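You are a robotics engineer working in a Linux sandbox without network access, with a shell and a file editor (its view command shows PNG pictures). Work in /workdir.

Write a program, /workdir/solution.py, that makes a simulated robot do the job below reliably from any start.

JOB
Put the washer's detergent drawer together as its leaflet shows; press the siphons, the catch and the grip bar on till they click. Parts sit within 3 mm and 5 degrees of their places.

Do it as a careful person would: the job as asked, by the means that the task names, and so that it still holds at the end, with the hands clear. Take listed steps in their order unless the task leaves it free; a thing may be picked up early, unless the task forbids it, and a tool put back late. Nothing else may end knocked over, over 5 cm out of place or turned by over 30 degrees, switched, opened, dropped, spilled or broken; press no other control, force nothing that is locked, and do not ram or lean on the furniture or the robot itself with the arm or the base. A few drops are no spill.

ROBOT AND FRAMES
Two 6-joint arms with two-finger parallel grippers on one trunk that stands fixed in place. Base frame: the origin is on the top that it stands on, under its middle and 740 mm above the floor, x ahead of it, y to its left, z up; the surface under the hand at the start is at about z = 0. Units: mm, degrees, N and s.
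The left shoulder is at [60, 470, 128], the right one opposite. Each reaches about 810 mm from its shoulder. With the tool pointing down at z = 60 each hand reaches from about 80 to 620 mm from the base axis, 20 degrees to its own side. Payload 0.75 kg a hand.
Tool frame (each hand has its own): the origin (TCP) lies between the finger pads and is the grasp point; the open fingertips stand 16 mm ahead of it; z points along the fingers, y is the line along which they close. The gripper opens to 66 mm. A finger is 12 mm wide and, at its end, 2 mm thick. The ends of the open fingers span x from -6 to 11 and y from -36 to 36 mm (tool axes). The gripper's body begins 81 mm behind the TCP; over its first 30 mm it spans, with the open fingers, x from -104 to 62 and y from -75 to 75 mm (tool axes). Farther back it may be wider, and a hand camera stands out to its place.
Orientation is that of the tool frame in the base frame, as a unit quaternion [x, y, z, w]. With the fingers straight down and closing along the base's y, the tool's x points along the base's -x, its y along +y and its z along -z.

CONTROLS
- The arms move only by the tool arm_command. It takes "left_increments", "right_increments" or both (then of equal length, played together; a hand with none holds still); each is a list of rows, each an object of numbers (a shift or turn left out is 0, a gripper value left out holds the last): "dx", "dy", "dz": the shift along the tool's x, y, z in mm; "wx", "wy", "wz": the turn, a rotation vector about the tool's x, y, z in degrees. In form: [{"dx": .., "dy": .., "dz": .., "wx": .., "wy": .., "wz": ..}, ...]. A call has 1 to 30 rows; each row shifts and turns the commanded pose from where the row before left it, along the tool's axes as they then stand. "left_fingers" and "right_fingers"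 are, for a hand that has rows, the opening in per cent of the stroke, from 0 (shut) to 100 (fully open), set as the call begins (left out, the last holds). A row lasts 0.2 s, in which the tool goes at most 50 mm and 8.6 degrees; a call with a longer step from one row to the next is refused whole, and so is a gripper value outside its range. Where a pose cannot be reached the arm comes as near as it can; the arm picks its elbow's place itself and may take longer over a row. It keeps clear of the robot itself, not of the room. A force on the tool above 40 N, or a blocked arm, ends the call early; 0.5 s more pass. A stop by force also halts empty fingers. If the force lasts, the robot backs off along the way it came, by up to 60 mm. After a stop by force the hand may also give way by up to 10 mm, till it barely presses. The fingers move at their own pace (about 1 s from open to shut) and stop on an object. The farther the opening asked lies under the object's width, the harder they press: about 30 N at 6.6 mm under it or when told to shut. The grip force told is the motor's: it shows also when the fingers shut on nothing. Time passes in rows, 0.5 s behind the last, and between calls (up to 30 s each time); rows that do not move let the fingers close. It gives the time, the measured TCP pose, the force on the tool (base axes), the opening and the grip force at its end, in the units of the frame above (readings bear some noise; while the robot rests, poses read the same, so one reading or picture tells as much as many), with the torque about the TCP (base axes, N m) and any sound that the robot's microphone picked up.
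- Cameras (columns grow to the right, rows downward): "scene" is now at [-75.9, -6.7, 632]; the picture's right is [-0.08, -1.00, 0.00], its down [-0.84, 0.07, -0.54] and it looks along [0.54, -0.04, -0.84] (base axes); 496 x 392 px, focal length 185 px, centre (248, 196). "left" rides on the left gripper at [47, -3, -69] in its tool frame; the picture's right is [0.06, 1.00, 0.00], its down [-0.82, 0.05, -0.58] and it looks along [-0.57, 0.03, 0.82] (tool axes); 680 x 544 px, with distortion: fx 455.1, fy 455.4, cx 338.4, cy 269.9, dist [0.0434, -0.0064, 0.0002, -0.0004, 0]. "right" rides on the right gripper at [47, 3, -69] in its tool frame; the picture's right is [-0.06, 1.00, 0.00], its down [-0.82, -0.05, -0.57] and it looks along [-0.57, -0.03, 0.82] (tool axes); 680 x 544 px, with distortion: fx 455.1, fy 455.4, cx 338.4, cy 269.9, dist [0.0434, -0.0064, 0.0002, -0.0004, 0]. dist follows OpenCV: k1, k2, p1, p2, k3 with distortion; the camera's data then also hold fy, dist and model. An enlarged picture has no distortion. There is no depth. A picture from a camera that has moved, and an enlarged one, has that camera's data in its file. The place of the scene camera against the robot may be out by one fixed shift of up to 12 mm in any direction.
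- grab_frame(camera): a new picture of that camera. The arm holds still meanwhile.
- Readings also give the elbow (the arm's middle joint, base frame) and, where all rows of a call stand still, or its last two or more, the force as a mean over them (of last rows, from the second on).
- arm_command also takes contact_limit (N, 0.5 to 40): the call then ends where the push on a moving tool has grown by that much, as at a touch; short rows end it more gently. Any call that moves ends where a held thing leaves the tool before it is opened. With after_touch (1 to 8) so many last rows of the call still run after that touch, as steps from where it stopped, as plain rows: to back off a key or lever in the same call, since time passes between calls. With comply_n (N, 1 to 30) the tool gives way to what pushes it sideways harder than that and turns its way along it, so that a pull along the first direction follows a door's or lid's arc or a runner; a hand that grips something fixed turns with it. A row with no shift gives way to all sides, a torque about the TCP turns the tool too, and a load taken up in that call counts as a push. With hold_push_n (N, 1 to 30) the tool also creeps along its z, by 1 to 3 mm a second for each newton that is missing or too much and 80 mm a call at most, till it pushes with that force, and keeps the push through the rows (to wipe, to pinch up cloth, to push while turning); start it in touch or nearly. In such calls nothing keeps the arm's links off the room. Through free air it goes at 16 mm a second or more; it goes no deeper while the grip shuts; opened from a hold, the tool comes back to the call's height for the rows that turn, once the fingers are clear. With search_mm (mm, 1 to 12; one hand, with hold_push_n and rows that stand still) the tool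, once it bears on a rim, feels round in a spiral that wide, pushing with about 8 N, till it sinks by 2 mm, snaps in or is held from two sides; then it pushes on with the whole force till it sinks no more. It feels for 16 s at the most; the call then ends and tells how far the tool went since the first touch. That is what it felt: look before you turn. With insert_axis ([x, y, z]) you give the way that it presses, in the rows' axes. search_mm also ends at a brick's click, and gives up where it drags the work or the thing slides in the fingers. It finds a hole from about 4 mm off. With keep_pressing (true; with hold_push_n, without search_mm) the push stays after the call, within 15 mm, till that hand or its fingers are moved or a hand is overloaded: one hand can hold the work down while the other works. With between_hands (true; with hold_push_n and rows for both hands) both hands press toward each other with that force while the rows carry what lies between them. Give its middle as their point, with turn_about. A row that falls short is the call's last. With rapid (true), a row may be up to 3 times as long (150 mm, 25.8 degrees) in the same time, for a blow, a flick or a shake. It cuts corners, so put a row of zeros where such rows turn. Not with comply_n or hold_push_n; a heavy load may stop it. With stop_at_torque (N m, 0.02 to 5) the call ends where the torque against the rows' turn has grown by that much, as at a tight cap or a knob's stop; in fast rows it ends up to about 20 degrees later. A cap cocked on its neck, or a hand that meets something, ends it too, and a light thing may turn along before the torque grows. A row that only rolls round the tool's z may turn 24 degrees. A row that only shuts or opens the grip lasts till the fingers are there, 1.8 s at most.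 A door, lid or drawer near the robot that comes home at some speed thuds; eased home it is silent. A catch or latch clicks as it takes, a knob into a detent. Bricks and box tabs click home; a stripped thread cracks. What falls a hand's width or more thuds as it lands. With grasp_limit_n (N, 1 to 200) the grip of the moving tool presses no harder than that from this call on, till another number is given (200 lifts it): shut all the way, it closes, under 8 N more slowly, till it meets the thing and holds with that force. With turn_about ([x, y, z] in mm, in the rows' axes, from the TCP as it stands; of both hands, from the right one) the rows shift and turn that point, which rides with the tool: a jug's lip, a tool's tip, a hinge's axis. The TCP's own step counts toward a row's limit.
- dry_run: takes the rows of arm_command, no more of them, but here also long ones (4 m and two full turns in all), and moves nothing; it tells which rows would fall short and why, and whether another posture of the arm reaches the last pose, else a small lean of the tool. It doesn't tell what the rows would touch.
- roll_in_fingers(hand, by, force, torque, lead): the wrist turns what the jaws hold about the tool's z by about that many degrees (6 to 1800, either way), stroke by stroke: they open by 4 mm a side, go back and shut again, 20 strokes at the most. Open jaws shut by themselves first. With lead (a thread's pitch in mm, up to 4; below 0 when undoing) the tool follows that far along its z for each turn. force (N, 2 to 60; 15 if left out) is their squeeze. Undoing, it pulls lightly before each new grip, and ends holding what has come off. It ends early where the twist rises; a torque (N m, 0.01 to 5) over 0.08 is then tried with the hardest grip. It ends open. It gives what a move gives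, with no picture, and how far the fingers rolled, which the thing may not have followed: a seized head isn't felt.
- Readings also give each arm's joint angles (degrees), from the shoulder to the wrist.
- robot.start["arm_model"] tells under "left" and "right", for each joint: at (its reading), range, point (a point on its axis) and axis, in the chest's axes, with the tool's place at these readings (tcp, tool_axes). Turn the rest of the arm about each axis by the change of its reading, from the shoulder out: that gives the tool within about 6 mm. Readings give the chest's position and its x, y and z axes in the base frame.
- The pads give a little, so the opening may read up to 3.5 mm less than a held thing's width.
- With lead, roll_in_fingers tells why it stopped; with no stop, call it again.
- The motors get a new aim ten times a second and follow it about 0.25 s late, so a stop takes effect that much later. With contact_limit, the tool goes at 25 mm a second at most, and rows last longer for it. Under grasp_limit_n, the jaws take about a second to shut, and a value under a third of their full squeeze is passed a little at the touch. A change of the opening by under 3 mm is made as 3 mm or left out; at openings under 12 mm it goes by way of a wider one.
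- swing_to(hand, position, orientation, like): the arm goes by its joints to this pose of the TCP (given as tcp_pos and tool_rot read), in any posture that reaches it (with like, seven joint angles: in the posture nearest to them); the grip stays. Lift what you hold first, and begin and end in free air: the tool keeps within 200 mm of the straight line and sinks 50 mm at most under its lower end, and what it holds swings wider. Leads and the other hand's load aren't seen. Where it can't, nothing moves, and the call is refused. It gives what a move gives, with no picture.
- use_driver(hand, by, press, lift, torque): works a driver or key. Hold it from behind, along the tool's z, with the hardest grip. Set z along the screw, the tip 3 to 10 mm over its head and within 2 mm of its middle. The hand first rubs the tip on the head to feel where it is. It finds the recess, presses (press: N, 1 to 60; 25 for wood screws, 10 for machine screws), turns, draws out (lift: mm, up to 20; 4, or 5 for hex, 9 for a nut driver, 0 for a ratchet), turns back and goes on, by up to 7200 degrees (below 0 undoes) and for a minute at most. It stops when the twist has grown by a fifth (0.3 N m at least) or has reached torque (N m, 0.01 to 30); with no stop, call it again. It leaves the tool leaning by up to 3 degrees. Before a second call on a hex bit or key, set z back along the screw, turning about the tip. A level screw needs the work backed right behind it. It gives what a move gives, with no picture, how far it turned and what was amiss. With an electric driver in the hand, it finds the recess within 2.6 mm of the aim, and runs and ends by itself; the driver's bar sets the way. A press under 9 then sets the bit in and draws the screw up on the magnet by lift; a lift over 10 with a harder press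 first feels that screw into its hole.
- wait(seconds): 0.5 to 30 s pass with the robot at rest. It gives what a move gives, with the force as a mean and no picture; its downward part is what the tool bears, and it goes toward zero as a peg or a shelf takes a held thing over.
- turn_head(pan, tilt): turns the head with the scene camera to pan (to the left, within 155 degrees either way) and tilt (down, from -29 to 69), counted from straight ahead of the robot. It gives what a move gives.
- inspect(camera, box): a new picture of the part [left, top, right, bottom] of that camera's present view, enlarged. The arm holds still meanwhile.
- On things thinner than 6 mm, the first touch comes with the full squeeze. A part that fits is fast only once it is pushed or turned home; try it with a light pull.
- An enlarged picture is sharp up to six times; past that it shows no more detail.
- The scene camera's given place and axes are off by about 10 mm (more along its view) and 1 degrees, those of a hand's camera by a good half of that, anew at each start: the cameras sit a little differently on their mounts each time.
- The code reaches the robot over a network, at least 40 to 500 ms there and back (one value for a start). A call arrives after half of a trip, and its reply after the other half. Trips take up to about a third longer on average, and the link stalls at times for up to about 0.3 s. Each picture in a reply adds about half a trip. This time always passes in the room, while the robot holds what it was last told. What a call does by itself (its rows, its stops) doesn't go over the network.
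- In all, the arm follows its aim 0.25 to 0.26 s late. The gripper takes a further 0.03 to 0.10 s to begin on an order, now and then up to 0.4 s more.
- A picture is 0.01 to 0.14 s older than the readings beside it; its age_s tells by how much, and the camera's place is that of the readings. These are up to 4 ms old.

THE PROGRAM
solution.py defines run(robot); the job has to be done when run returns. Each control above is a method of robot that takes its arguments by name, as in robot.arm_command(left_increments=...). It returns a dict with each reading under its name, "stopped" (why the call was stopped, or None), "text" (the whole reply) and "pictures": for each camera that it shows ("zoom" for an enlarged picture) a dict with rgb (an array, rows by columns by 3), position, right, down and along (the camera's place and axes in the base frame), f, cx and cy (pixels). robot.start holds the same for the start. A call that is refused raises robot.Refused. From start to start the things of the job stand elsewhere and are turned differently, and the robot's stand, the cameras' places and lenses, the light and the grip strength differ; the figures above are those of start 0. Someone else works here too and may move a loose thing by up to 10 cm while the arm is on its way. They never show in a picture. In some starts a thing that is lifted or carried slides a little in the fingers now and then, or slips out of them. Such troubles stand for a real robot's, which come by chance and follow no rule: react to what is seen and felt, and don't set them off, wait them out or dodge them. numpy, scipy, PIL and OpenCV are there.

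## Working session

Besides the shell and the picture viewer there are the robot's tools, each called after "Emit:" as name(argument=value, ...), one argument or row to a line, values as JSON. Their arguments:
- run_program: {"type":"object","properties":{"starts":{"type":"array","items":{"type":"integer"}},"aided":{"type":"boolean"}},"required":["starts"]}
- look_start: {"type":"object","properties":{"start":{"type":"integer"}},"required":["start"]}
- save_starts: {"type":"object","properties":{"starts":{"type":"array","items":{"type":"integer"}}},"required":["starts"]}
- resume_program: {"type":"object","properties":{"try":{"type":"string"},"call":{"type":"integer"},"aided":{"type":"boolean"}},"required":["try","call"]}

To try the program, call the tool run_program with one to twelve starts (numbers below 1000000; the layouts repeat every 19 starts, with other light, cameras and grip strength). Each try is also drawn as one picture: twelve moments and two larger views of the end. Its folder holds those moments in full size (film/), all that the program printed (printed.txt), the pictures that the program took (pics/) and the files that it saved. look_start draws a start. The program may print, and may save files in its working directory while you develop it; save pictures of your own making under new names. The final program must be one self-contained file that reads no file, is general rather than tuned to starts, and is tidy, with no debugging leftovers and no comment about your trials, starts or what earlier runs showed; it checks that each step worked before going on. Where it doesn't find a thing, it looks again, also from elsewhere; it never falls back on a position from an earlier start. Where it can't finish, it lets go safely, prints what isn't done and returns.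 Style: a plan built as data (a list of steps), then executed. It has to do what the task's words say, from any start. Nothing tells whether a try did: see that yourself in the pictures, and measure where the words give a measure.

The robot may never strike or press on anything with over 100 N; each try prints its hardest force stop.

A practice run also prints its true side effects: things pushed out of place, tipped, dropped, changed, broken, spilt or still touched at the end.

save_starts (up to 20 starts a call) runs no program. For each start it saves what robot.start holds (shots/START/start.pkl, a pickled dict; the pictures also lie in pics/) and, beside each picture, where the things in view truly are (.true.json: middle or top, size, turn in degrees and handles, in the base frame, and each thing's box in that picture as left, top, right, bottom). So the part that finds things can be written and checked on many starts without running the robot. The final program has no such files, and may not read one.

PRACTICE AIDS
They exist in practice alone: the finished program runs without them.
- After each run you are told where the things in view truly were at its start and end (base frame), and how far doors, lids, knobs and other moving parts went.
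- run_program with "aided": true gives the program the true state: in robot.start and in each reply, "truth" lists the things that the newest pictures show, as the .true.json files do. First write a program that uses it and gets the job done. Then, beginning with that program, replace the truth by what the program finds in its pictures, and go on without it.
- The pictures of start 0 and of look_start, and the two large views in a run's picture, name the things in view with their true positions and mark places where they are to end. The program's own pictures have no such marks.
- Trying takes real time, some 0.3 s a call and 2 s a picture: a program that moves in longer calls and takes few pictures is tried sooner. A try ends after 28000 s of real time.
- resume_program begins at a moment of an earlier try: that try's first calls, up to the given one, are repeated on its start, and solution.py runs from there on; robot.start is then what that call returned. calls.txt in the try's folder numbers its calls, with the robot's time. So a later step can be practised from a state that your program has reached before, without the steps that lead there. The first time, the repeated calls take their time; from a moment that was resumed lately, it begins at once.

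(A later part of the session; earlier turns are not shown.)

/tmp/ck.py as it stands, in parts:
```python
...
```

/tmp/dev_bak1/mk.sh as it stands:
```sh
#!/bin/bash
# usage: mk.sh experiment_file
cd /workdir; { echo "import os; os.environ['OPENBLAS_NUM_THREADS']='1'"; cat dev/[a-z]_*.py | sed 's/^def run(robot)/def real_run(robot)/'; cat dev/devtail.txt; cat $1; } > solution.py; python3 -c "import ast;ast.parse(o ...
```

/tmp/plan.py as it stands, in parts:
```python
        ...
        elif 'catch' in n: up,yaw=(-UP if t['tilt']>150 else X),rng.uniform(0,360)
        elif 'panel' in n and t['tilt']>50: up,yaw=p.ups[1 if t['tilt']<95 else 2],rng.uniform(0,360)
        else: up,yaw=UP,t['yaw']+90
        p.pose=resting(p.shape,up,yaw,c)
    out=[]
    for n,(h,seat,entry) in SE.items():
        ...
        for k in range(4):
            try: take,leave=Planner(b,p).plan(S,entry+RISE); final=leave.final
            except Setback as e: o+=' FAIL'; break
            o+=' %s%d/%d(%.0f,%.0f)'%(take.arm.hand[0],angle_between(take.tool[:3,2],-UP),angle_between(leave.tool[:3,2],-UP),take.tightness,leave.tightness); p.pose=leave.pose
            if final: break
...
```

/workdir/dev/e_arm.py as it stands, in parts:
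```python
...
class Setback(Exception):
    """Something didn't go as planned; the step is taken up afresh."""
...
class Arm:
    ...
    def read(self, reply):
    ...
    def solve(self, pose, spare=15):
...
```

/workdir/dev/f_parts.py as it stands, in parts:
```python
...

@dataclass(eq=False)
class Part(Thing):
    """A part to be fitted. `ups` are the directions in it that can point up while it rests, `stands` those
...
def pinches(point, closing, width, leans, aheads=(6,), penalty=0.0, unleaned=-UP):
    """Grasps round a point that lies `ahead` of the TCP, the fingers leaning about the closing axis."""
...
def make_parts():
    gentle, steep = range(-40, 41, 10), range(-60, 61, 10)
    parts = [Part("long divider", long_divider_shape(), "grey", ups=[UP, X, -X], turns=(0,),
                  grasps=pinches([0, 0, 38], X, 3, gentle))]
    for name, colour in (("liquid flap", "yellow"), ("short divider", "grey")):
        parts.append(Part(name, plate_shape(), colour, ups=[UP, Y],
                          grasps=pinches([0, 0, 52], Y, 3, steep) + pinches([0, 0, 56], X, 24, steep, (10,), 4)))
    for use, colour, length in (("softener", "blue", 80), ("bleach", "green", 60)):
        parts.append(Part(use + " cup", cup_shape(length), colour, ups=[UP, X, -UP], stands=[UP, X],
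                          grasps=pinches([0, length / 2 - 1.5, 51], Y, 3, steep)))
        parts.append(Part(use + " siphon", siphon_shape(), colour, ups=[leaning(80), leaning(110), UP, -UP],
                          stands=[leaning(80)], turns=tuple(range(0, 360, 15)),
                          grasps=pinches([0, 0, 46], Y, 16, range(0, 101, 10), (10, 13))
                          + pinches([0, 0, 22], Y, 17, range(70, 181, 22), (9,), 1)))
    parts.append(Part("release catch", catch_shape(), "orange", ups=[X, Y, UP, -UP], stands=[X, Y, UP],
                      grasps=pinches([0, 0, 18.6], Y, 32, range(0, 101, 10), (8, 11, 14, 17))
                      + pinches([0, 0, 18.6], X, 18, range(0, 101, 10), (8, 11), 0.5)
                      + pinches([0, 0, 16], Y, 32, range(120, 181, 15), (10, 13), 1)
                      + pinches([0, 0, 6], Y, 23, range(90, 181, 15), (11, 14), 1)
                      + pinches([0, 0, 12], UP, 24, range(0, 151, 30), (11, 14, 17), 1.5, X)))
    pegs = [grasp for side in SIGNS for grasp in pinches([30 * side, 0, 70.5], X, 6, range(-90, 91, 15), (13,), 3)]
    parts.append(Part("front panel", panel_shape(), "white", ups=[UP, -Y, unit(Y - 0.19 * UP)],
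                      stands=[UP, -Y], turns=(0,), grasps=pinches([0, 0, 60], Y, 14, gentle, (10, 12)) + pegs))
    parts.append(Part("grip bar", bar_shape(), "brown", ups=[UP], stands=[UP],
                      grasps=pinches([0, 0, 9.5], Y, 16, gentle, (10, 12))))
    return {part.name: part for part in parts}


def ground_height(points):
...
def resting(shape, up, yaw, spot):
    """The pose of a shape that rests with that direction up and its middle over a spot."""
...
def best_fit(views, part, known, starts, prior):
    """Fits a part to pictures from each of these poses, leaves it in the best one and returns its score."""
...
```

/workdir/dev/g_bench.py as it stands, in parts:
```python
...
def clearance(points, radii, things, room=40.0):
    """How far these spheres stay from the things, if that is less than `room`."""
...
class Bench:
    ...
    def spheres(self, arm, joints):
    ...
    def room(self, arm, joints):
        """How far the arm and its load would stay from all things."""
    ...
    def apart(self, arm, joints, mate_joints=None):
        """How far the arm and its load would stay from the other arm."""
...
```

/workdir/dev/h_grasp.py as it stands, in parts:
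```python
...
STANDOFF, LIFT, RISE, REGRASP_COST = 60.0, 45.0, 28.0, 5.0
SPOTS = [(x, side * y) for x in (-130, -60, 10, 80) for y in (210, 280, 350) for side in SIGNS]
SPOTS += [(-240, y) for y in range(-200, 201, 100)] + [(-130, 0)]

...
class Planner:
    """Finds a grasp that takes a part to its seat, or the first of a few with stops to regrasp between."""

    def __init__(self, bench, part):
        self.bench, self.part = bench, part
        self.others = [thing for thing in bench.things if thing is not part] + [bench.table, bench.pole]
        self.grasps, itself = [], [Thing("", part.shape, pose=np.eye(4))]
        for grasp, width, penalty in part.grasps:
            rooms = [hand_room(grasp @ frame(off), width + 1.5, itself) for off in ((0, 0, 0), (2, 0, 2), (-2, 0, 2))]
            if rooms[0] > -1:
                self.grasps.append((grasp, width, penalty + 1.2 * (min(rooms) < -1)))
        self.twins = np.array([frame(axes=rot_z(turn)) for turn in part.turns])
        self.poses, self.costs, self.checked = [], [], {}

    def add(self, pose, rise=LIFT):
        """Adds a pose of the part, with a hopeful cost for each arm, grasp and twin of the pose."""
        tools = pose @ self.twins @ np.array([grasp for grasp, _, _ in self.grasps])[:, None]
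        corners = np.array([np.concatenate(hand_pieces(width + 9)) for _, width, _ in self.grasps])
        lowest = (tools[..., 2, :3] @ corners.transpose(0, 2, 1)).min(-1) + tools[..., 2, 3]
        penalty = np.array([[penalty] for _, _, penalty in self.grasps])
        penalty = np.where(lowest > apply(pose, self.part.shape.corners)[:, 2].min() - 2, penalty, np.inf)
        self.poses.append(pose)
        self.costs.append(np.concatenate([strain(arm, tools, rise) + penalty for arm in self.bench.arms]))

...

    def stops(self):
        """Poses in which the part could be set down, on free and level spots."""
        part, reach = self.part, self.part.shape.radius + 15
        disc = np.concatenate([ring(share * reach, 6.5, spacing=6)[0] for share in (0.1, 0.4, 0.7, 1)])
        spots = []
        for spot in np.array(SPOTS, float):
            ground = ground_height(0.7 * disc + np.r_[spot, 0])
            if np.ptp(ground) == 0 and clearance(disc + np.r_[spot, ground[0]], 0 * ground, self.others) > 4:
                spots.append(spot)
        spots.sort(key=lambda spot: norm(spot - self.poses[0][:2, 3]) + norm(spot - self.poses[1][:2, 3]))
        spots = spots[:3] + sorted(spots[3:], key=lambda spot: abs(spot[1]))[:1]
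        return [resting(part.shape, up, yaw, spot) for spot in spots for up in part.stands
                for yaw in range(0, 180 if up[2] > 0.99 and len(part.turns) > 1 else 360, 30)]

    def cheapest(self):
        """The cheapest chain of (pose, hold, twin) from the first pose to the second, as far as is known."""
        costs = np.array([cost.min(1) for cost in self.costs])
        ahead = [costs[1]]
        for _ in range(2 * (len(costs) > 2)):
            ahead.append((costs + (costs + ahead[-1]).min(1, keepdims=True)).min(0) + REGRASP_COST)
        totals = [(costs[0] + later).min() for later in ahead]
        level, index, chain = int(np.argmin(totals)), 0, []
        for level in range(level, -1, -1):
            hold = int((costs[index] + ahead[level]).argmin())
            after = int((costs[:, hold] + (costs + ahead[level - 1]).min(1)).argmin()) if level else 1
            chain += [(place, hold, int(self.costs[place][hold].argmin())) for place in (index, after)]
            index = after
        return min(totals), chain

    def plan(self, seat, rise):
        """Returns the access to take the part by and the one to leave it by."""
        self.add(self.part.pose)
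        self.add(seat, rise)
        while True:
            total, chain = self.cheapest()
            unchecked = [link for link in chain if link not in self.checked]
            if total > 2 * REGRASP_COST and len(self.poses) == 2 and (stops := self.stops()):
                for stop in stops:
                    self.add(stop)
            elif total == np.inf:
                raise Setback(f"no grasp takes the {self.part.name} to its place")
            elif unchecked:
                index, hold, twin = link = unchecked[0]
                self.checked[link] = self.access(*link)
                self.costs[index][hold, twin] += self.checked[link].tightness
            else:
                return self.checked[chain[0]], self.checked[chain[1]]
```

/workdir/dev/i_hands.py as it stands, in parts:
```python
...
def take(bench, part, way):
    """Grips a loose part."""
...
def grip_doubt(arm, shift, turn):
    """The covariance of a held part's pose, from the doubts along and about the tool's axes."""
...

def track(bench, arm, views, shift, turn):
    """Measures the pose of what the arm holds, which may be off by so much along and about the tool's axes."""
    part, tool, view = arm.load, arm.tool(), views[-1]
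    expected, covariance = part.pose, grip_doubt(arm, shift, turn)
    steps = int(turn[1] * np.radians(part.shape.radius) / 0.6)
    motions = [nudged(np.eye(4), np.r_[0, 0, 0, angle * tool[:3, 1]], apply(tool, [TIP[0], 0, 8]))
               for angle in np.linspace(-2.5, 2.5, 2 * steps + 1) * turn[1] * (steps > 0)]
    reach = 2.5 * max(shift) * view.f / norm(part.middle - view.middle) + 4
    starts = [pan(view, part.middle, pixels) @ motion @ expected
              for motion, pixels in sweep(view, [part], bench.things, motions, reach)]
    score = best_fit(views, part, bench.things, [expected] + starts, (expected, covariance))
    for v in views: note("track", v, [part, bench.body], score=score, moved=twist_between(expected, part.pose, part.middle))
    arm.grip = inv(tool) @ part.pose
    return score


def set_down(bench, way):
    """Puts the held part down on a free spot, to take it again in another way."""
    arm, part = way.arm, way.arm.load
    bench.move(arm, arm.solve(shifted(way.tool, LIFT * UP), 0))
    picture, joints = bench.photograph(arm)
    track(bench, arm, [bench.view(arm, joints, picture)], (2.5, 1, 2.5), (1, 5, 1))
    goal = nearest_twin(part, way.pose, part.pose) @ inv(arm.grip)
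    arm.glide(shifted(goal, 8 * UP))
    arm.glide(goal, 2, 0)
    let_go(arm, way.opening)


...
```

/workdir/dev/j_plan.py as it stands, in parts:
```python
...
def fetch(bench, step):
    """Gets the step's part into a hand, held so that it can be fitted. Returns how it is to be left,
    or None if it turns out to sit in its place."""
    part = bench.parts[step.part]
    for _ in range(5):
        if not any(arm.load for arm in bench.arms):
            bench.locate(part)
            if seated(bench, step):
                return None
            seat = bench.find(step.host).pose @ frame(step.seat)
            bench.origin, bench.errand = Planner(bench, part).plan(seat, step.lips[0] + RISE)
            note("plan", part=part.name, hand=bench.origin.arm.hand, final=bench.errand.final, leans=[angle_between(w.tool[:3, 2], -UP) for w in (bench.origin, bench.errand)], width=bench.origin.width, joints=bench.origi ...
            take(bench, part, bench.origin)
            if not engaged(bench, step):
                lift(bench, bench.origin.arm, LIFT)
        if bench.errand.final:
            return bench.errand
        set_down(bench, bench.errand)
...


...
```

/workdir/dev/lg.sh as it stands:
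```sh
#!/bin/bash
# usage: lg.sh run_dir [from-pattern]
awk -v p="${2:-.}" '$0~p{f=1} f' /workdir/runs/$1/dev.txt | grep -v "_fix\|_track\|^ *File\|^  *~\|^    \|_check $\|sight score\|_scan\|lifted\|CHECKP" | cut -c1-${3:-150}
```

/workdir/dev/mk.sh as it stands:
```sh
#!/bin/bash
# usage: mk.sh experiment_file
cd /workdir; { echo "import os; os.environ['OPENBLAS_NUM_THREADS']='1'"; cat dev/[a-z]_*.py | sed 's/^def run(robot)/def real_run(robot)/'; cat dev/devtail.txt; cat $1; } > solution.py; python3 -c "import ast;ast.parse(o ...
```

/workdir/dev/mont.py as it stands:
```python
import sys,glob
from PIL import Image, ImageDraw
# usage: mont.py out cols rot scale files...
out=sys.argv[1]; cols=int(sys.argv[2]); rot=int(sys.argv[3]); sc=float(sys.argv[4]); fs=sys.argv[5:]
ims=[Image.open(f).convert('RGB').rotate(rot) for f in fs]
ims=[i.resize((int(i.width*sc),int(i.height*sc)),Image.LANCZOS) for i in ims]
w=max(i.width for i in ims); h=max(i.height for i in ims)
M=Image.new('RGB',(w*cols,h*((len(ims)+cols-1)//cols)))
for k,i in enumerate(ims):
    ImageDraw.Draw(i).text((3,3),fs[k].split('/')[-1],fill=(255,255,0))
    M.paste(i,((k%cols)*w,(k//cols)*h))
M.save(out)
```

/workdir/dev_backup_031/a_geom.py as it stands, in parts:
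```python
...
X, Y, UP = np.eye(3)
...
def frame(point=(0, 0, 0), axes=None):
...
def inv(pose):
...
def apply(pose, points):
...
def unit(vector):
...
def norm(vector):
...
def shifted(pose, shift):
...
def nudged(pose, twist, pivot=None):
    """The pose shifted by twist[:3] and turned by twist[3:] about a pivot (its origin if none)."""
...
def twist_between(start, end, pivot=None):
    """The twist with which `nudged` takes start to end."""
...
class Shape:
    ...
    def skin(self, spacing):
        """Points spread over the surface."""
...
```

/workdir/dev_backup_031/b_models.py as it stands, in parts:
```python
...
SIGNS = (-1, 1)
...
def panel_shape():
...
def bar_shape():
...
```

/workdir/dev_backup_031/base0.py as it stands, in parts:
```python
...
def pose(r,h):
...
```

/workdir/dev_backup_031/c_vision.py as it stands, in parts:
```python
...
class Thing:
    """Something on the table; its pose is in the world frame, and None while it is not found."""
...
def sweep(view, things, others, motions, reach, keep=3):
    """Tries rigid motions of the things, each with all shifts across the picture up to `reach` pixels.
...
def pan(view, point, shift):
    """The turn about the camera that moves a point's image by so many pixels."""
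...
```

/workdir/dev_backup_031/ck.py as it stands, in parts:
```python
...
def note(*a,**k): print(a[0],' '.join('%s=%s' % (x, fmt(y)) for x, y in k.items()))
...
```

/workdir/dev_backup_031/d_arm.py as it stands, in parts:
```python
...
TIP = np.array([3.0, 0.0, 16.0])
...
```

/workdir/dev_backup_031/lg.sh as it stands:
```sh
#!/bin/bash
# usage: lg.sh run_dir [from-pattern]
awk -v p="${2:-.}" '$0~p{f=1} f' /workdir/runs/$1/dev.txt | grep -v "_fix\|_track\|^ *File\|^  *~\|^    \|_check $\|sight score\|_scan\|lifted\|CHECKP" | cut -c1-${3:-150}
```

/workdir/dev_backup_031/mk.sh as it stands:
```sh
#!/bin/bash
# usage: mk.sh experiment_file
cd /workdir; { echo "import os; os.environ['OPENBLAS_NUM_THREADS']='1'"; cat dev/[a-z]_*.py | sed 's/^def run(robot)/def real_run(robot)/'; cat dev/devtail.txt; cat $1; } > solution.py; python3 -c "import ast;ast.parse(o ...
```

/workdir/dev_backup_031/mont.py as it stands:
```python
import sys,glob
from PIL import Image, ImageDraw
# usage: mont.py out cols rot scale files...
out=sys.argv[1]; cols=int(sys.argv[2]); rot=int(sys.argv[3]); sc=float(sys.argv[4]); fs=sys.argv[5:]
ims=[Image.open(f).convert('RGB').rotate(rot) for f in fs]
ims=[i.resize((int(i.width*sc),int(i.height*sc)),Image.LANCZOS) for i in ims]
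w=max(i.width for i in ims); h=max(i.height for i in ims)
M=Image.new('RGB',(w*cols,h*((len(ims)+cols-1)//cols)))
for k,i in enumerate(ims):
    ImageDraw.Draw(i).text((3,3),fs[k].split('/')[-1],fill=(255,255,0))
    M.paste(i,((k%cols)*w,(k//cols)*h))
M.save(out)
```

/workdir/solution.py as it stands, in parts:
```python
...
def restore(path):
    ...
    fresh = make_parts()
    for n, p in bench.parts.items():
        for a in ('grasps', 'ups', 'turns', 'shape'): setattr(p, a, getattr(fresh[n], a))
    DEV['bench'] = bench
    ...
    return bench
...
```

View /tmp/m.png

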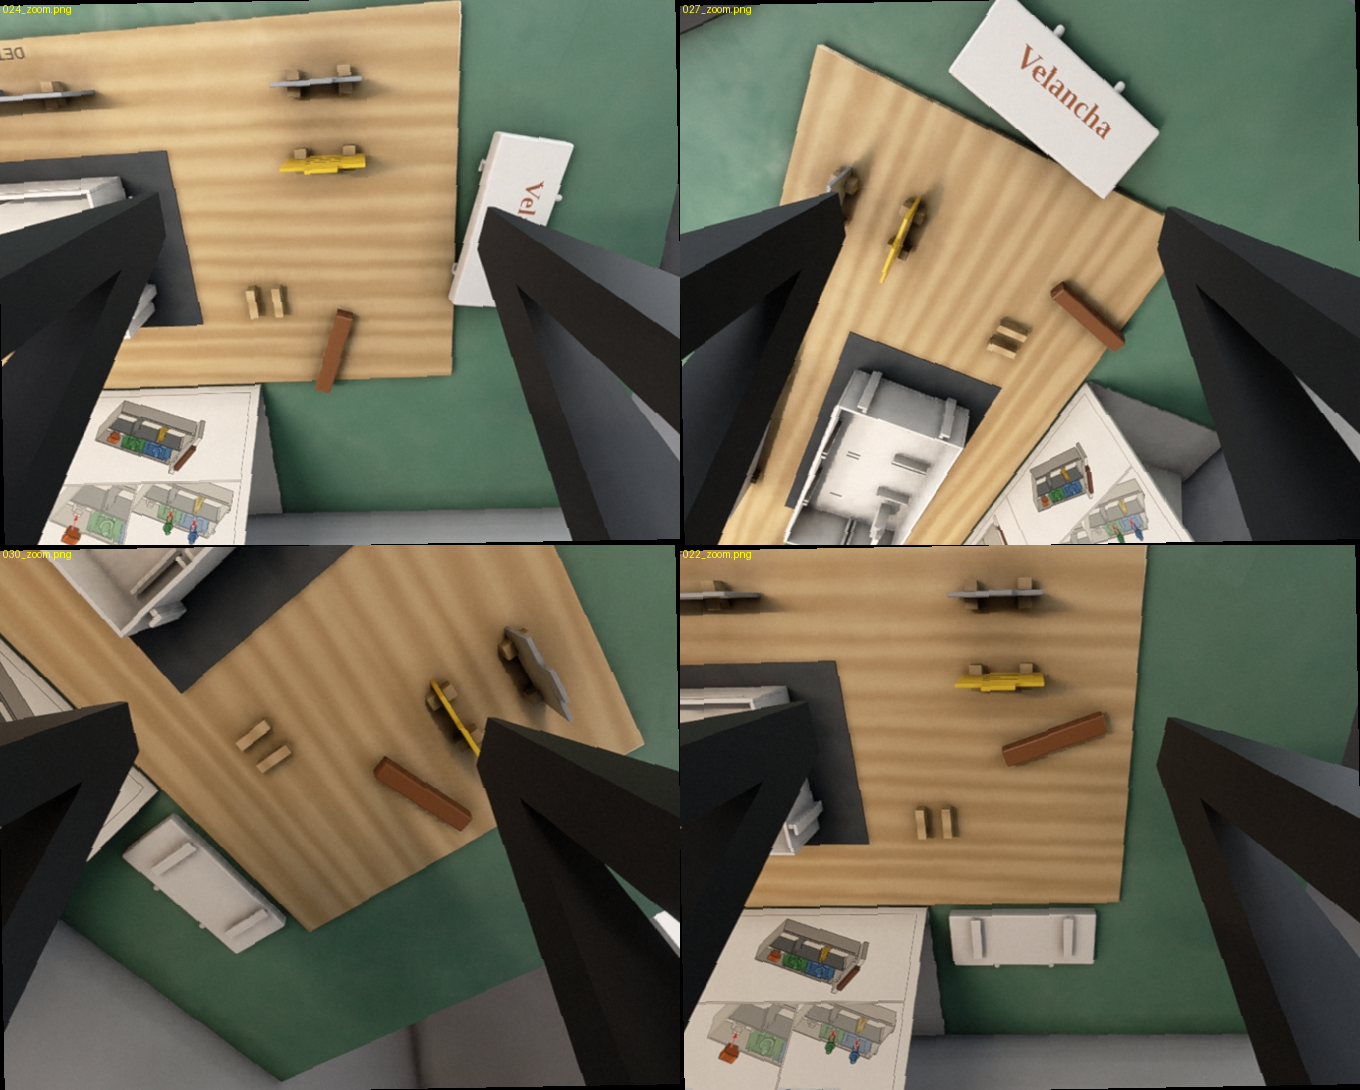

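```bash
cd /workdir; python3 - <<'EOF'
def sub(path, old, new, count=1):
    s = open(path).read()
    assert old in s, (path, old)
    open(path, 'w').write(s.replace(old, new, count))
F='dev/f_parts.py'
s=open(F).read()
a=s.index("    pegs = [grasp"); b=s.index("    return {part.name")
s=s[:a]+'''    grasps, face_up = pinches([0, 0, 60], Y, 14, gentle, (10, 12)), unit(Y - 0.19 * UP)
    for side in SIGNS:
        grasps += pinches([47.25 * side, -13.7, 33], X, 9.5, (45, 60, 75, 90), (11, 13), REGRASP_ONLY)
        for way in SIGNS:
            grasps += pinches([30 * side, -1.2 * way, 72.5], X, 6, way * np.array([40, 50, 62, 75]), (13,), REGRASP_ONLY + 1)
    parts.append(Part("front panel", panel_shape(), "white", ups=[UP, -Y, face_up, Y], stands=[UP, -Y, face_up],
                      turns=(0,), grasps=grasps))
    parts.append(Part("grip bar", bar_shape(), "brown", ups=[UP, Y, -UP], stands=[UP, Y], grasps=[
        grasp for x in (0, -14, 14, -28, 28) for grasp in pinches([x, 0, 9.5], Y, 16, gentle, (10, 12, 14), abs(x) / 4.5)]))
'''+s[b:]
open(F,'w').write(s)
sub(F, "@dataclass(eq=False)\nclass Part", "# A grasp with this penalty or more is too weak to fit a part by; it only serves to set the part down anew.\nREGRASP_ONLY = 5.0\n\n\n@dataclass(eq=False)\nclass Part")
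H='dev/h_grasp.py'
s=open(H).read()
a=s.index("    def stops(self):"); b=s.index("    def cheapest")
s=s[:a]+'''    def free(self, pose):
        """Whether the ground is level and clear all round the part in this pose."""
        points = apply(pose, self.part.shape.bounds.skin(10)) * [1, 1, 0]
        points = np.concatenate([points + 14 * side for side in (X, -X, Y, -Y)])
        ground = ground_height(points)
        return np.ptp(ground) == 0 and clearance(points + (ground[0] + 6.5) * UP, 0 * ground, self.others) > 4

    def stops(self):
        """Poses in which the part could be set down: near its way, and between the arms."""
        part, found = self.part, []
        near = sorted(SPOTS, key=lambda spot: sum(norm(spot - pose[:2, 3]) for pose in self.poses))
        for up in part.stands:
            for yaw in range(0, 180 if up[2] > 0.99 and len(part.turns) > 1 else 360, 30):
                for spots, count in ((near, 3), (sorted(SPOTS, key=lambda spot: abs(spot[1])), 1)):
                    found += itertools.islice(filter(self.free, (resting(part.shape, up, yaw, s) for s in spots)), count)
        return found

'''+s[b:]
s=s.replace('''SPOTS = [(x, side * y) for x in (-130, -60, 10, 80) for y in (210, 280, 350) for side in SIGNS]
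SPOTS += [(-240, y) for y in range(-200, 201, 100)] + [(-130, 0)]''','''SPOTS = [(x, side * y) for x in (-120, -60, 0, 60) for y in (215, 280, 345, 490) for side in SIGNS]
SPOTS += [(-240, y) for y in range(-200, 201, 100)]''')
s=s.replace('''    def __init__(self, bench, part):
        self.bench, self.part = bench, part
        self.others = [thing for thing in bench.things if thing is not part] + [bench.table, bench.pole]
''','''    def __init__(self, bench, part, slack):
        """The fingertips may brush the ground as if it lay lower by `slack`."""
        self.bench, self.part, self.slack = bench, part, slack
        self.others = [thing for thing in bench.things if thing not in (part, bench.board)] + [bench.pole]
        self.others += [Thing("", thing.shape, pose=frame(-slack * UP)) for thing in (bench.board, bench.table)]
''')
s=s.replace("""        penalty = np.where(lowest > apply(pose, self.part.shape.corners)[:, 2].min() - 2, penalty, np.inf)
""","""        usable = lowest > apply(pose, self.part.shape.corners)[:, 2].min() - 2 - self.slack
        penalty = np.where(usable & ((penalty < REGRASP_ONLY) | (len(self.poses) != 1)), penalty, np.inf)
""")
s=s.replace('''    def plan(self, seat, rise):
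        """Returns the access to take the part by and the one to leave it by."""''','''    def plan(self, seat, rise):
        """Returns the access to take the part by and the one to leave it by, or None."""''')
s=s.replace('''                raise Setback(f"no grasp takes the {self.part.name} to its place")
''','''                return None
''')
s+='''

def choose_grasp(bench, part, seat, rise):
    for slack in (0, 2.5, 5):
        if ways := Planner(bench, part, slack).plan(seat, rise):
            return ways
    raise Setback(f"no grasp takes the {part.name} to its place")
'''
open(H,'w').write(s)
sub('dev/j_plan.py', "Planner(bench, part).plan(seat, step.lips[0] + RISE)", "choose_grasp(bench, part, seat, step.lips[0] + RISE)")
I='dev/i_hands.py'
s=open(I).read()
a=s.index("def track("); b=s.index("def set_down")
s=s[:a]+'''def track(bench, arm, views, shift, turn):
    """Measures the pose of what the arm holds, which may be off by so much along and about the tool's axes,
    or by much more if it has slid in the fingers. Returns the score."""
    part, tool, view = arm.load, arm.tool(), views[-1]
    expected, best = part.pose, (0.0, part.pose)
    for shift, turn, lead in ((shift, turn, 0), ((6, 2, 6), (2, 20, 2), 0.07)):
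        part.pose, steps = expected, int(turn[1] * np.radians(part.shape.radius) / 0.6)
        covariance = grip_doubt(arm, shift, turn)
        motions = [nudged(np.eye(4), np.r_[0, 0, 0, angle * tool[:3, 1]], apply(tool, [TIP[0], 0, 8]))
                   for angle in np.linspace(-2.5, 2.5, 2 * steps + 1) * turn[1] * (steps > 0)]
        reach = 2.5 * max(shift) * view.f / norm(part.middle - view.middle) + 4
        starts = [pan(view, part.middle, pixels) @ motion @ expected
                  for motion, pixels in sweep(view, [part], bench.things, motions, reach)]
        score = best_fit(views, part, bench.things, [expected] + starts, (expected, covariance))
        if lead: note("widetrack", score=score, before=best[0], moved=twist_between(expected, part.pose, part.middle))
        if score > best[0] + lead:
            best = score, part.pose
        if score > 0.64:
            break
    score, part.pose = best
    for v in views: note("track", v, [part, bench.body], score=score, moved=twist_between(expected, part.pose, part.middle))
    arm.grip = inv(tool) @ part.pose
    return score


'''+s[b:]
open(I,'w').write(s)
s=open('/tmp/plan.py').read()
s=s.replace("Planner(b,p).plan(S,entry+RISE)","choose_grasp(b,p,S,entry+RISE)").replace("up,yaw=p.ups[1 if t['tilt']<95 else 2],rng.uniform(0,360)","up,yaw=(p.ups[1],-90) if t['tilt']<95 else (p.ups[2],167)").replace("        p.pose=resting(p.shape,up,yaw,c)\n","        p.pose=resting(p.shape,up,yaw,c); q=apply(p.pose,p.shape.skin(5)); p.pose=shifted(p.pose,UP*max(0,(ground_height(q)-q[:,2]).max())*0.8)\n        if 'panel' in n and t['tilt']>50: print(p.pose[:3,2])\n")
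s=s.replace("o+=' %s%d/%d(%.0f,%.0f)'%(take.arm.hand[0],","o+=' %s%d:%d/%d(%.0f,%.0f)'%(take.arm.hand[0],take.width,")
open('/tmp/plan.py','w').write(s)
EOF
cp /tmp/plan.py dev/plan_test.txt; (python3 /tmp/plan.py "range(0,10)" 0 > /tmp/p1.txt &  python3 /tmp/plan.py "range(10,19)" 0 > /tmp/p2.txt; wait); cat /tmp/p1.txt /tmp/p2.txt | cut -d'|' -f1,6-
```

```text
0 lodi l3:30/30(0,0) | sosi r16:30/50(0,1) | blsi r16:50/30(0,0) | reca r32:50/40(1,0) | frpa l14:10/10(0,0) | grba l16:10/10(0,0)
1 lodi l3:30/30(0,0) | sosi r16:30/50(0,1) | blsi r16:20/10(0,0) r16:50/30(0,0) | reca r32:50/40(1,0) | frpa l14:0/0(0,0) | grba l16:20/20(0,0)
2 lodi l3:30/30(0,0) | sosi r16:40/40(0,0) | blsi r16:50/30(0,0) | reca r32:30/60(0,0) r32:10/10(0,0) 3s | frpa l14:10/10(0,0) | grba l16:10/10(0,0)
3 lodi r3:20/20(0,0) | sosi r16:10/20(1,0) r16:40/40(0,0) | blsi r16:51/30(0,0) | reca l32:10/10(0,0) r32:50/40(1,0) 3s | frpa l14:10/10(0,0) | grba l16:10/10(0,0)
4 lodi l3:30/30(0,0) | sosi r16:41/40(1,0) | blsi r16:20/20(0,0) r16:50/30(0,0) | reca r23:30/60(0,0) r32:50/40(1,0) 3s | frpa l14:0/0(0,0) | grba l16:10/10(0,0)
5 lodi l3:30/30(0,0) | sosi r16:40/40(0,0) | blsi r16:51/30(0,0) | reca r32:50/40(1,0) | frpa l14:10/10(0,0) | grba l16:10/10(0,0)
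6 lodi l3:30/30(0,0) | sosi r16:30/50(0,1) | blsi r16:41/40(0,0) | reca r24:0/0(1,0) r32:50/40(1,0) 4s | frpa l14:0/0(0,0) | grba l16:10/10(0,0)
7 lodi l3:20/20(0,0) | sosi r16:17/20(1,0) r16:40/40(0,0) | blsi r16:40/40(0,0) | reca r32:50/40(1,0) | frpa l14:0/0(0,0) | grba l16:10/10(0,0)
8 lodi l3:20/20(0,0) | sosi r16:41/40(0,0) | blsi r17:23/12(0,0) r16:50/30(0,0) | reca r32:50/40(1,0) | frpa l14:10/10(0,0) | grba l16:10/10(0,0)
9 lodi l3:30/30(0,0) | sosi r16:40/40(0,0) | blsi r16:51/30(0,0) | reca r32:10/10(0,0) r32:50/40(1,0) 3s | frpa l14:10/10(0,0) | grba l16:10/10(0,0)
10 lodi l3:30/30(0,0) | sosi r16:40/40(0,0) | blsi r16:51/30(0,0) | reca l24:0/0(2,0) r32:50/40(1,0) 4s | frpa l14:10/10(0,0) | grba l16:10/10(0,0)
11 lodi l3:30/30(0,0) | sosi r16:40/40(0,0) | blsi r16:0/0(0,0) r16:50/30(0,0) | reca r32:40/50(0,1) | frpa l14:10/10(0,0) | grba l16:10/10(0,0)
12 lodi l3:30/30(0,0) | sosi r16:40/40(0,0) | blsi r16:51/30(0,0) | reca r24:0/0(1,0) r32:50/40(1,0) 3s | frpa l14:10/10(0,0) | grba l16:10/10(0,0)
13 lodi l3:30/30(0,0) | sosi r16:41/40(1,0) | blsi r16:51/30(0,0) | reca l32:10/10(0,0) r32:50/40(1,0) 3s | frpa l14:10/10(0,0) | grba l16:10/10(0,0)
14 lodi l3:30/30(0,0) | sosi r16:40/40(0,0) | blsi r16:40/40(0,0) | reca r32:10/10(0,0) r32:50/40(1,0) 4s | frpa l14:10/10(0,0) | grba l16:10/10(0,0)
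[ 0.22  0.96 -0.19]
15 lodi l3:30/30(0,0) | sosi r16:40/40(0,0) | blsi r16:20/10(0,0) r16:50/30(0,0) | reca r32:40/50(3,0) | frpa l6:38/61(3,3) l14:10/10(0,0) 2s | grba l16:10/10(0,0)
16 lodi r3:20/20(0,0) | sosi r16:40/50(1,1) | blsi r16:40/50(0,2) | reca r32:50/40(1,0) | frpa l14:10/10(0,0) | grba l16:10/10(0,0)
17 lodi l3:30/30(0,0) | sosi r16:40/40(0,0) | blsi r16:40/40(0,0) | reca r32:40/50(0,1) | frpa l14:10/10(0,0) | grba l16:10/10(0,0)
[1. 0. 0.]
18 lodi l3:30/30(0,0) | sosi r16:40/40(0,0) | blsi r16:40/50(2,1) | reca r32:50/40(1,0) | frpa l9:0/0(0,0) l9:45/45(2,2) l14:10/10(0,0) 6s | grba l16:10/10(0,0)
```

```bash
cd /workdir; sed -i 's/"brown", ups=\[UP, Y, -UP\], stands=\[UP, Y\]/"brown", ups=[UP], stands=[UP]/' dev/f_parts.py; sed -i "s/for a in ('grasps', 'ups', 'turns', 'shape')/for a in ('grasps', 'ups', 'turns', 'shape', 'stands')/" dev/devtail.txt; dev/mk.sh /tmp/x10.txt
```

```text
(no output)
```

Emit:
resume_program(
  try="028_start1",
  call=319,
)

```text
start 1: the program ran to its end; ended at 1255 s after 202 calls; force stops 0; side effects: none; picture: runs/033_start1/film.png
truly, at the start (base frame, mm): long divider middle [251.0, 0.0, 33.0], turned -90.0 degrees; short divider middle [259.0, 310.0, 40.0], turned -90.0 degrees; liquid flap middle [319.0, 310.0, 40.0], turned -90.0 degrees; softener cup middle [555.0, -363.0, 38.0], turned -173.0 degrees; bleach cup middle [384.0, -230.0, 39.0], turned -90.0 degrees; front panel middle [411.0, 398.0, 46.0], turned 93.0 degrees; softener siphon middle [437.0, -467.0, 13.0], turned 87.0 degrees; bleach siphon middle [461.0, -405.0, 16.0], turned -38.0 degrees; release catch middle [323.0, -272.0, 18.0], turned 178.0 degrees; grip bar middle [555.0, 291.0, 15.0], turned -104.0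 degrees; drawer body middle [389.0, 4.0, 37.0], turned -90.0 degrees; detergent drawer board middle [379.0, 10.0, 12.0], turned -90.0 degrees; detergent drawer leaflet middle [649.0, 10.0, 133.0], turned -90.0 degrees
truly, at the end (base frame, mm): long divider middle [394.0, -4.0, 39.0], turned -90.0 degrees; short divider middle [362.0, -49.0, 46.0], turned 0.0 degrees; liquid flap middle [363.0, 41.0, 46.0], turned 0.0 degrees; softener cup middle [426.0, 64.0, 45.0], turned -90.0 degrees; bleach cup middle [427.0, -15.0, 45.0], turned -90.0 degrees; front panel middle [392.0, 137.0, 48.0], turned -90.0 degrees; softener siphon middle [426.0, 64.0, 50.0], turned -127.0 degrees; bleach siphon middle [427.0, -15.0, 50.0], turned -126.0 degrees; release catch middle [427.0, -89.0, 60.0], turned 90.0 degrees; grip bar middle [557.0, 292.0, 15.0], turned -104.0 degrees; new impeller middle [239.0, -770.0, 13.0], turned -90.0 degrees
Setback: no free way for the left arm.
Setback: no free way for the left arm.
Setback: no free way for the left arm.
Setback: no free way for the left arm.
Setback: no free way for the left arm.
Setback: no free way for the left arm.
FAILED grip bar
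```

```bash
cd /workdir; dev/lg.sh 033_start1 "STEP bleach" 200 | head -120
```

```text
[333 792s] STEP bleach siphon
[336 802s] v163_locate score=0.83 moved=[-1.27 0.36 1.89 -0.38 0.07 0.07] at=[72.3 -405.5 15.4] tilt=110.16
[338 808s] v165_locate score=0.79 moved=[0.11 -0.50 -0.23 0.10 -0.03 0.25] at=[72.4 -406.0 15.2] tilt=110.27
[338 808s] plan part=bleach siphon hand=right final=False leans=(10.27 20.00) width=16 joints=[34.5 28.4 89.0 -24.3 74.9 128.4]
[341 817s] v167_pregrasp score=0.85 all=0.83 colour=0.90 n=116 moved=[-0.88 0.02 1.16 -0.33 0.14 -0.21] arm=[0.71 0.61 -0.04]
[345 826s] gripped gap=14.70 width=16 miss=[0.71 -0.31 -1.33 0.08 -0.33 0.22] after=[1.30 -0.78 -0.05 -0.06 0.15 -0.15]
[358 853s] v170_locate score=0.71 moved=[0.70 -0.26 -1.82 -0.00 0.00 0.07] at=[60.3 -280.5 21.6] tilt=80.18
[360 859s] v172_locate score=0.74 moved=[0.30 -0.61 -0.47 -0.34 0.00 0.05] at=[60.6 -281.1 21.1] tilt=79.84
[360 859s] plan part=bleach siphon hand=right final=True leans=(39.84 40.09) width=16 joints=[43.8 33.3 79.4 36.0 46.2 -73.4]
[363 866s] v174_pregrasp score=0.82 all=0.80 colour=0.94 n=130 moved=[-0.02 0.56 0.33 0.19 -0.02 -0.11] arm=[0.33 -0.61 0.36]
[369 879s] gripped gap=14.70 width=16 miss=[0.36 0.89 -0.34 -0.37 -0.76 -0.10] after=[-0.21 0.22 -0.48 -0.33 -0.99 0.08]
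[377 902s]   at miss=[-0.24 -0.58 -42.4 -0.24 -0.59 -43.2] pressed=7.94 force=0.00
[377 902s] v177_host score=0.77 moved=[-0.09 0.30 0.08 0.19 -0.10 -0.10]
[377 902s] v178_host score=0.77 moved=[-0.09 0.30 0.08 0.19 -0.10 -0.10]
[381 907s]   at miss=[1.07 1.98 -31.3 1.07 1.98 -31.0] pressed=3.50 force=0.00
[384 915s]   at miss=[0.99 -0.20 -31.6 0.99 -0.20 -31.4] pressed=7.68 force=0.70
[387 923s]   at miss=[-0.68 1.19 -29.1 -0.68 1.19 -29.1] pressed=6.60 force=0.70
[390 930s]   at miss=[1.83 -0.53 -27.6 1.84 -0.53 -27.4] pressed=8.04 force=1.30
[393 938s]   at miss=[-0.15 0.50 -24.8 -0.15 0.50 -24.9] pressed=8.93 force=-1.00
[395 945s] push n=9 force=(0.60 0.40 10.70) at=[37.4 -13.6 50.7] gap=14.60
[396 947s] SOUND heard: snap
[396 947s] push n=16 force=(4.10 2.30 18.30) at=[37.4 -14.0 49.2] gap=14.60
[397 949s] push n=22 force=(4.80 4.40 24.60) at=[36.7 -14.2 49.1] gap=14.60
[405 962s] v189_check score=0.82 off=[-0.69 -0.75 -0.31 -0.26 0.13 0.00]
[405 962s] STEP release catch
[407 968s] v192_locate score=0.84 moved=[0.47 1.43 0.66 -0.07 -1.16 -0.73] at=[-65.9 -269.8 17.9] tilt=87.80
[409 975s] v194_locate score=0.83 moved=[0.60 -1.38 1.47 -1.26 -0.28 -0.23] at=[-65.3 -271.2 19.4] tilt=89.05
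[409 975s] plan part=release catch hand=right final=True leans=(39.06 49.99) width=32 joints=[64.7 26.3 97.5 -69.1 48.9 -77.7]
[415 999s] v196_pregrasp score=0.78 all=0.85 colour=0.94 n=86 moved=[-0.86 -0.69 -1.51 -1.51 0.70 0.28] arm=[0.68 0.39 -0.55]
[420 1010s] gripped gap=30.90 width=32 miss=[-0.16 -0.16 -0.52 0.01 0.24 0.04] after=[0.09 -0.57 -0.26 0.09 0.32 0.02]
[429 1040s]   at miss=[1.00 0.66 -25.5 1.05 0.63 -26.0] pressed=7.38 force=0.00
[433 1045s]   at miss=[0.44 -0.18 -15.5 0.29 -0.10 -15.3] pressed=9.14 force=0.00
[436 1052s]   at miss=[1.17 0.92 -10.9 1.09 0.97 -11.1] pressed=8.27 force=2.70
[439 1060s]   at miss=[0.32 0.29 -6.3 0.30 0.29 -6.6] pressed=7.42 force=1.70
[441 1066s] push n=9 force=(0.60 -0.50 13.10) at=[38.1 -88.0 60.3] gap=30.90
[442 1068s] SOUND heard: snap
[442 1068s] push n=16 force=(1.70 3.00 19.20) at=[37.6 -87.8 59.2] gap=31.00
[443 1070s] push n=22 force=(6.70 9.50 27.80) at=[37.5 -87.8 58.9] gap=31.00
[451 1083s] v205_check score=0.85 off=[-0.04 0.15 0.64 0.17 -0.27 -0.26]
[451 1083s] STEP front panel
[453 1089s] v208_locate score=0.82 moved=[-0.12 -0.32 0.06 0.24 -0.06 0.17] at=[22.0 397.7 46.3] tilt=0.15
[455 1095s] v210_locate score=0.81 moved=[-0.07 -0.33 0.12 0.11 0.08 -0.27] at=[22.0 397.3 46.4] tilt=0.07
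[455 1095s] plan part=front panel hand=left final=True leans=(0.07 0.01) width=14 joints=[43.1 25.0 82.5 3.52 74.9 -134.0]
[459 1110s] v212_pregrasp score=0.85 all=0.83 colour=0.95 n=213 moved=[-0.47 -0.01 0.63 0.06 0.04 0.17] arm=[0.02 0.48 -0.53]
[463 1120s] gripped gap=13.10 width=14 miss=[-0.24 -0.43 -1.15 0.11 0.12 0.12] after=[0.15 -0.34 0.43 0.13 0.01 0.03]
[471 1143s]   at miss=[2.06 -0.16 -67.8 2.13 -0.69 -67.2] pressed=-0.24 force=0.00
[475 1148s]   at miss=[-0.44 0.58 -54.6 -0.39 0.24 -54.9] pressed=8.03 force=0.00
[478 1156s]   at miss=[-0.29 -0.98 -49.2 -0.29 -0.92 -50.1] pressed=6.38 force=0.00
[481 1164s]   at miss=[0.71 -0.56 -45.2 0.72 -0.56 -43.6] pressed=4.69 force=1.50
[484 1171s] widetrack score=0.64 before=0.64 moved=[0.28 0.29 -0.18 -0.26 0.15 -0.07]
[484 1171s]   at miss=[-0.61 0.42 -5.3 -0.55 -0.06 -5.2] pressed=10.91 force=3.40
[487 1175s]   at miss=[-0.28 0.74 -0.31 -0.23 0.42 0.29] pressed=11.60 force=10.70
[494 1186s] v225_check score=0.72 off=[0.41 -0.56 0.05 -0.02 0.06 0.01]
[494 1186s] STEP grip bar
[497 1195s] v228_locate score=0.57 moved=[-37.1 0.05 7.6 -14.9 3.11 -169.2] at=[132.8 293.3 16.4] tilt=3.14
[501 1205s] v232_locate score=0.74 moved=[0.50 2.79 -0.19 9.9 -3.18 -1.77] at=[170.9 292.4 9.5] tilt=10.63
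[503 1210s] v234_locate score=0.72 moved=[-3.25 -1.13 4.77 -5.4 3.82 1.48] at=[167.7 291.3 14.2] tilt=9.55
[503 1210s] plan part=grip bar hand=left final=True leans=(20.68 29.93) width=16 joints=[53.3 14.5 101.5 -29.7 52.4 74.4]
[506 1220s] v236_pregrasp score=0.85 all=0.68 colour=0.93 n=115 moved=[1.49 0.36 -1.08 -0.09 0.09 -0.14] arm=[-0.59 0.35 -0.23]
[510 1230s] gripped gap=15.20 width=16 miss=[-0.74 -0.91 -0.89 0.16 -0.14 0.13] after=[-2.67 0.62 -1.05 0.04 -0.59 -0.30]
[511 1232s] SETBACK why=no free way for the left arm
[511 1232s] SETBACK why=no free way for the left arm
[511 1232s] SETBACK why=no free way for the left arm
[511 1232s] SETBACK why=no free way for the left arm
[511 1232s] SETBACK why=no free way for the left arm
[511 1232s] SETBACK why=no free way for the left arm
[511 1232s] FAILED grip bar
```

```bash
cd /workdir; cat > /tmp/d.py <<'EOF'
exec(open('/workdir/dev/ck.py').read())
b=restore(sorted(glob.glob('/workdir/runs/033_start1/ck_held_grip_bar*'))[0])
arm=b.arms[0]; way=b.errand
goal=arm.solve(shifted(way.tool,(8+RISE)*UP),0)
print(goal, arm.joints, arm.mate.joints, arm.mate.home)
for j in (arm.joints, goal):
    print(b.room(arm,j), b.apart(arm,j), {t.name: round(clearance(*b.spheres(arm,j),[t]),1) for t in b.things+[b.table,b.pole] if t is not arm.load})
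EOF
python3 /tmp/d.py; python3 dev/mont.py /tmp/m.png 2 0 1 runs/033_start1/v2{28,32,34,36}*.jpg
```

```text
[ 53.35  11.91  97.86 -27.26  57.71  70.36] [19.69 26.31 85.78 -2.58 49.65 11.4 ] [ 13.6  -29.01 110.55  -0.22  98.04  13.91] [ 14.04 -28.65 110.99  -0.    97.65  14.04]
12.331669558803299 619.2944029158427 {'board': np.float64(36.7), 'drawer body': 40.0, 'leaflet': np.float64(12.3), 'long divider': 40.0, 'liquid flap': 40.0, 'short divider': 40.0, 'softener cup': 40.0, 'softener siphon': 40.0, 'bleach cup': 40.0, 'bleach siphon': 40.0, 'release catch': 40.0, 'front panel': 40.0, 'table': np.float64(37.1), 'camera pole': 40.0}
24.791705022070282 413.7466559958855 {'board': 40.0, 'drawer body': 40.0, 'leaflet': 40.0, 'long divider': 40.0, 'liquid flap': 40.0, 'short divider': 40.0, 'softener cup': 40.0, 'softener siphon': 40.0, 'bleach cup': 40.0, 'bleach siphon': 40.0, 'release catch': 40.0, 'front panel': np.float64(24.8), 'table': 40.0, 'camera pole': 40.0}
```

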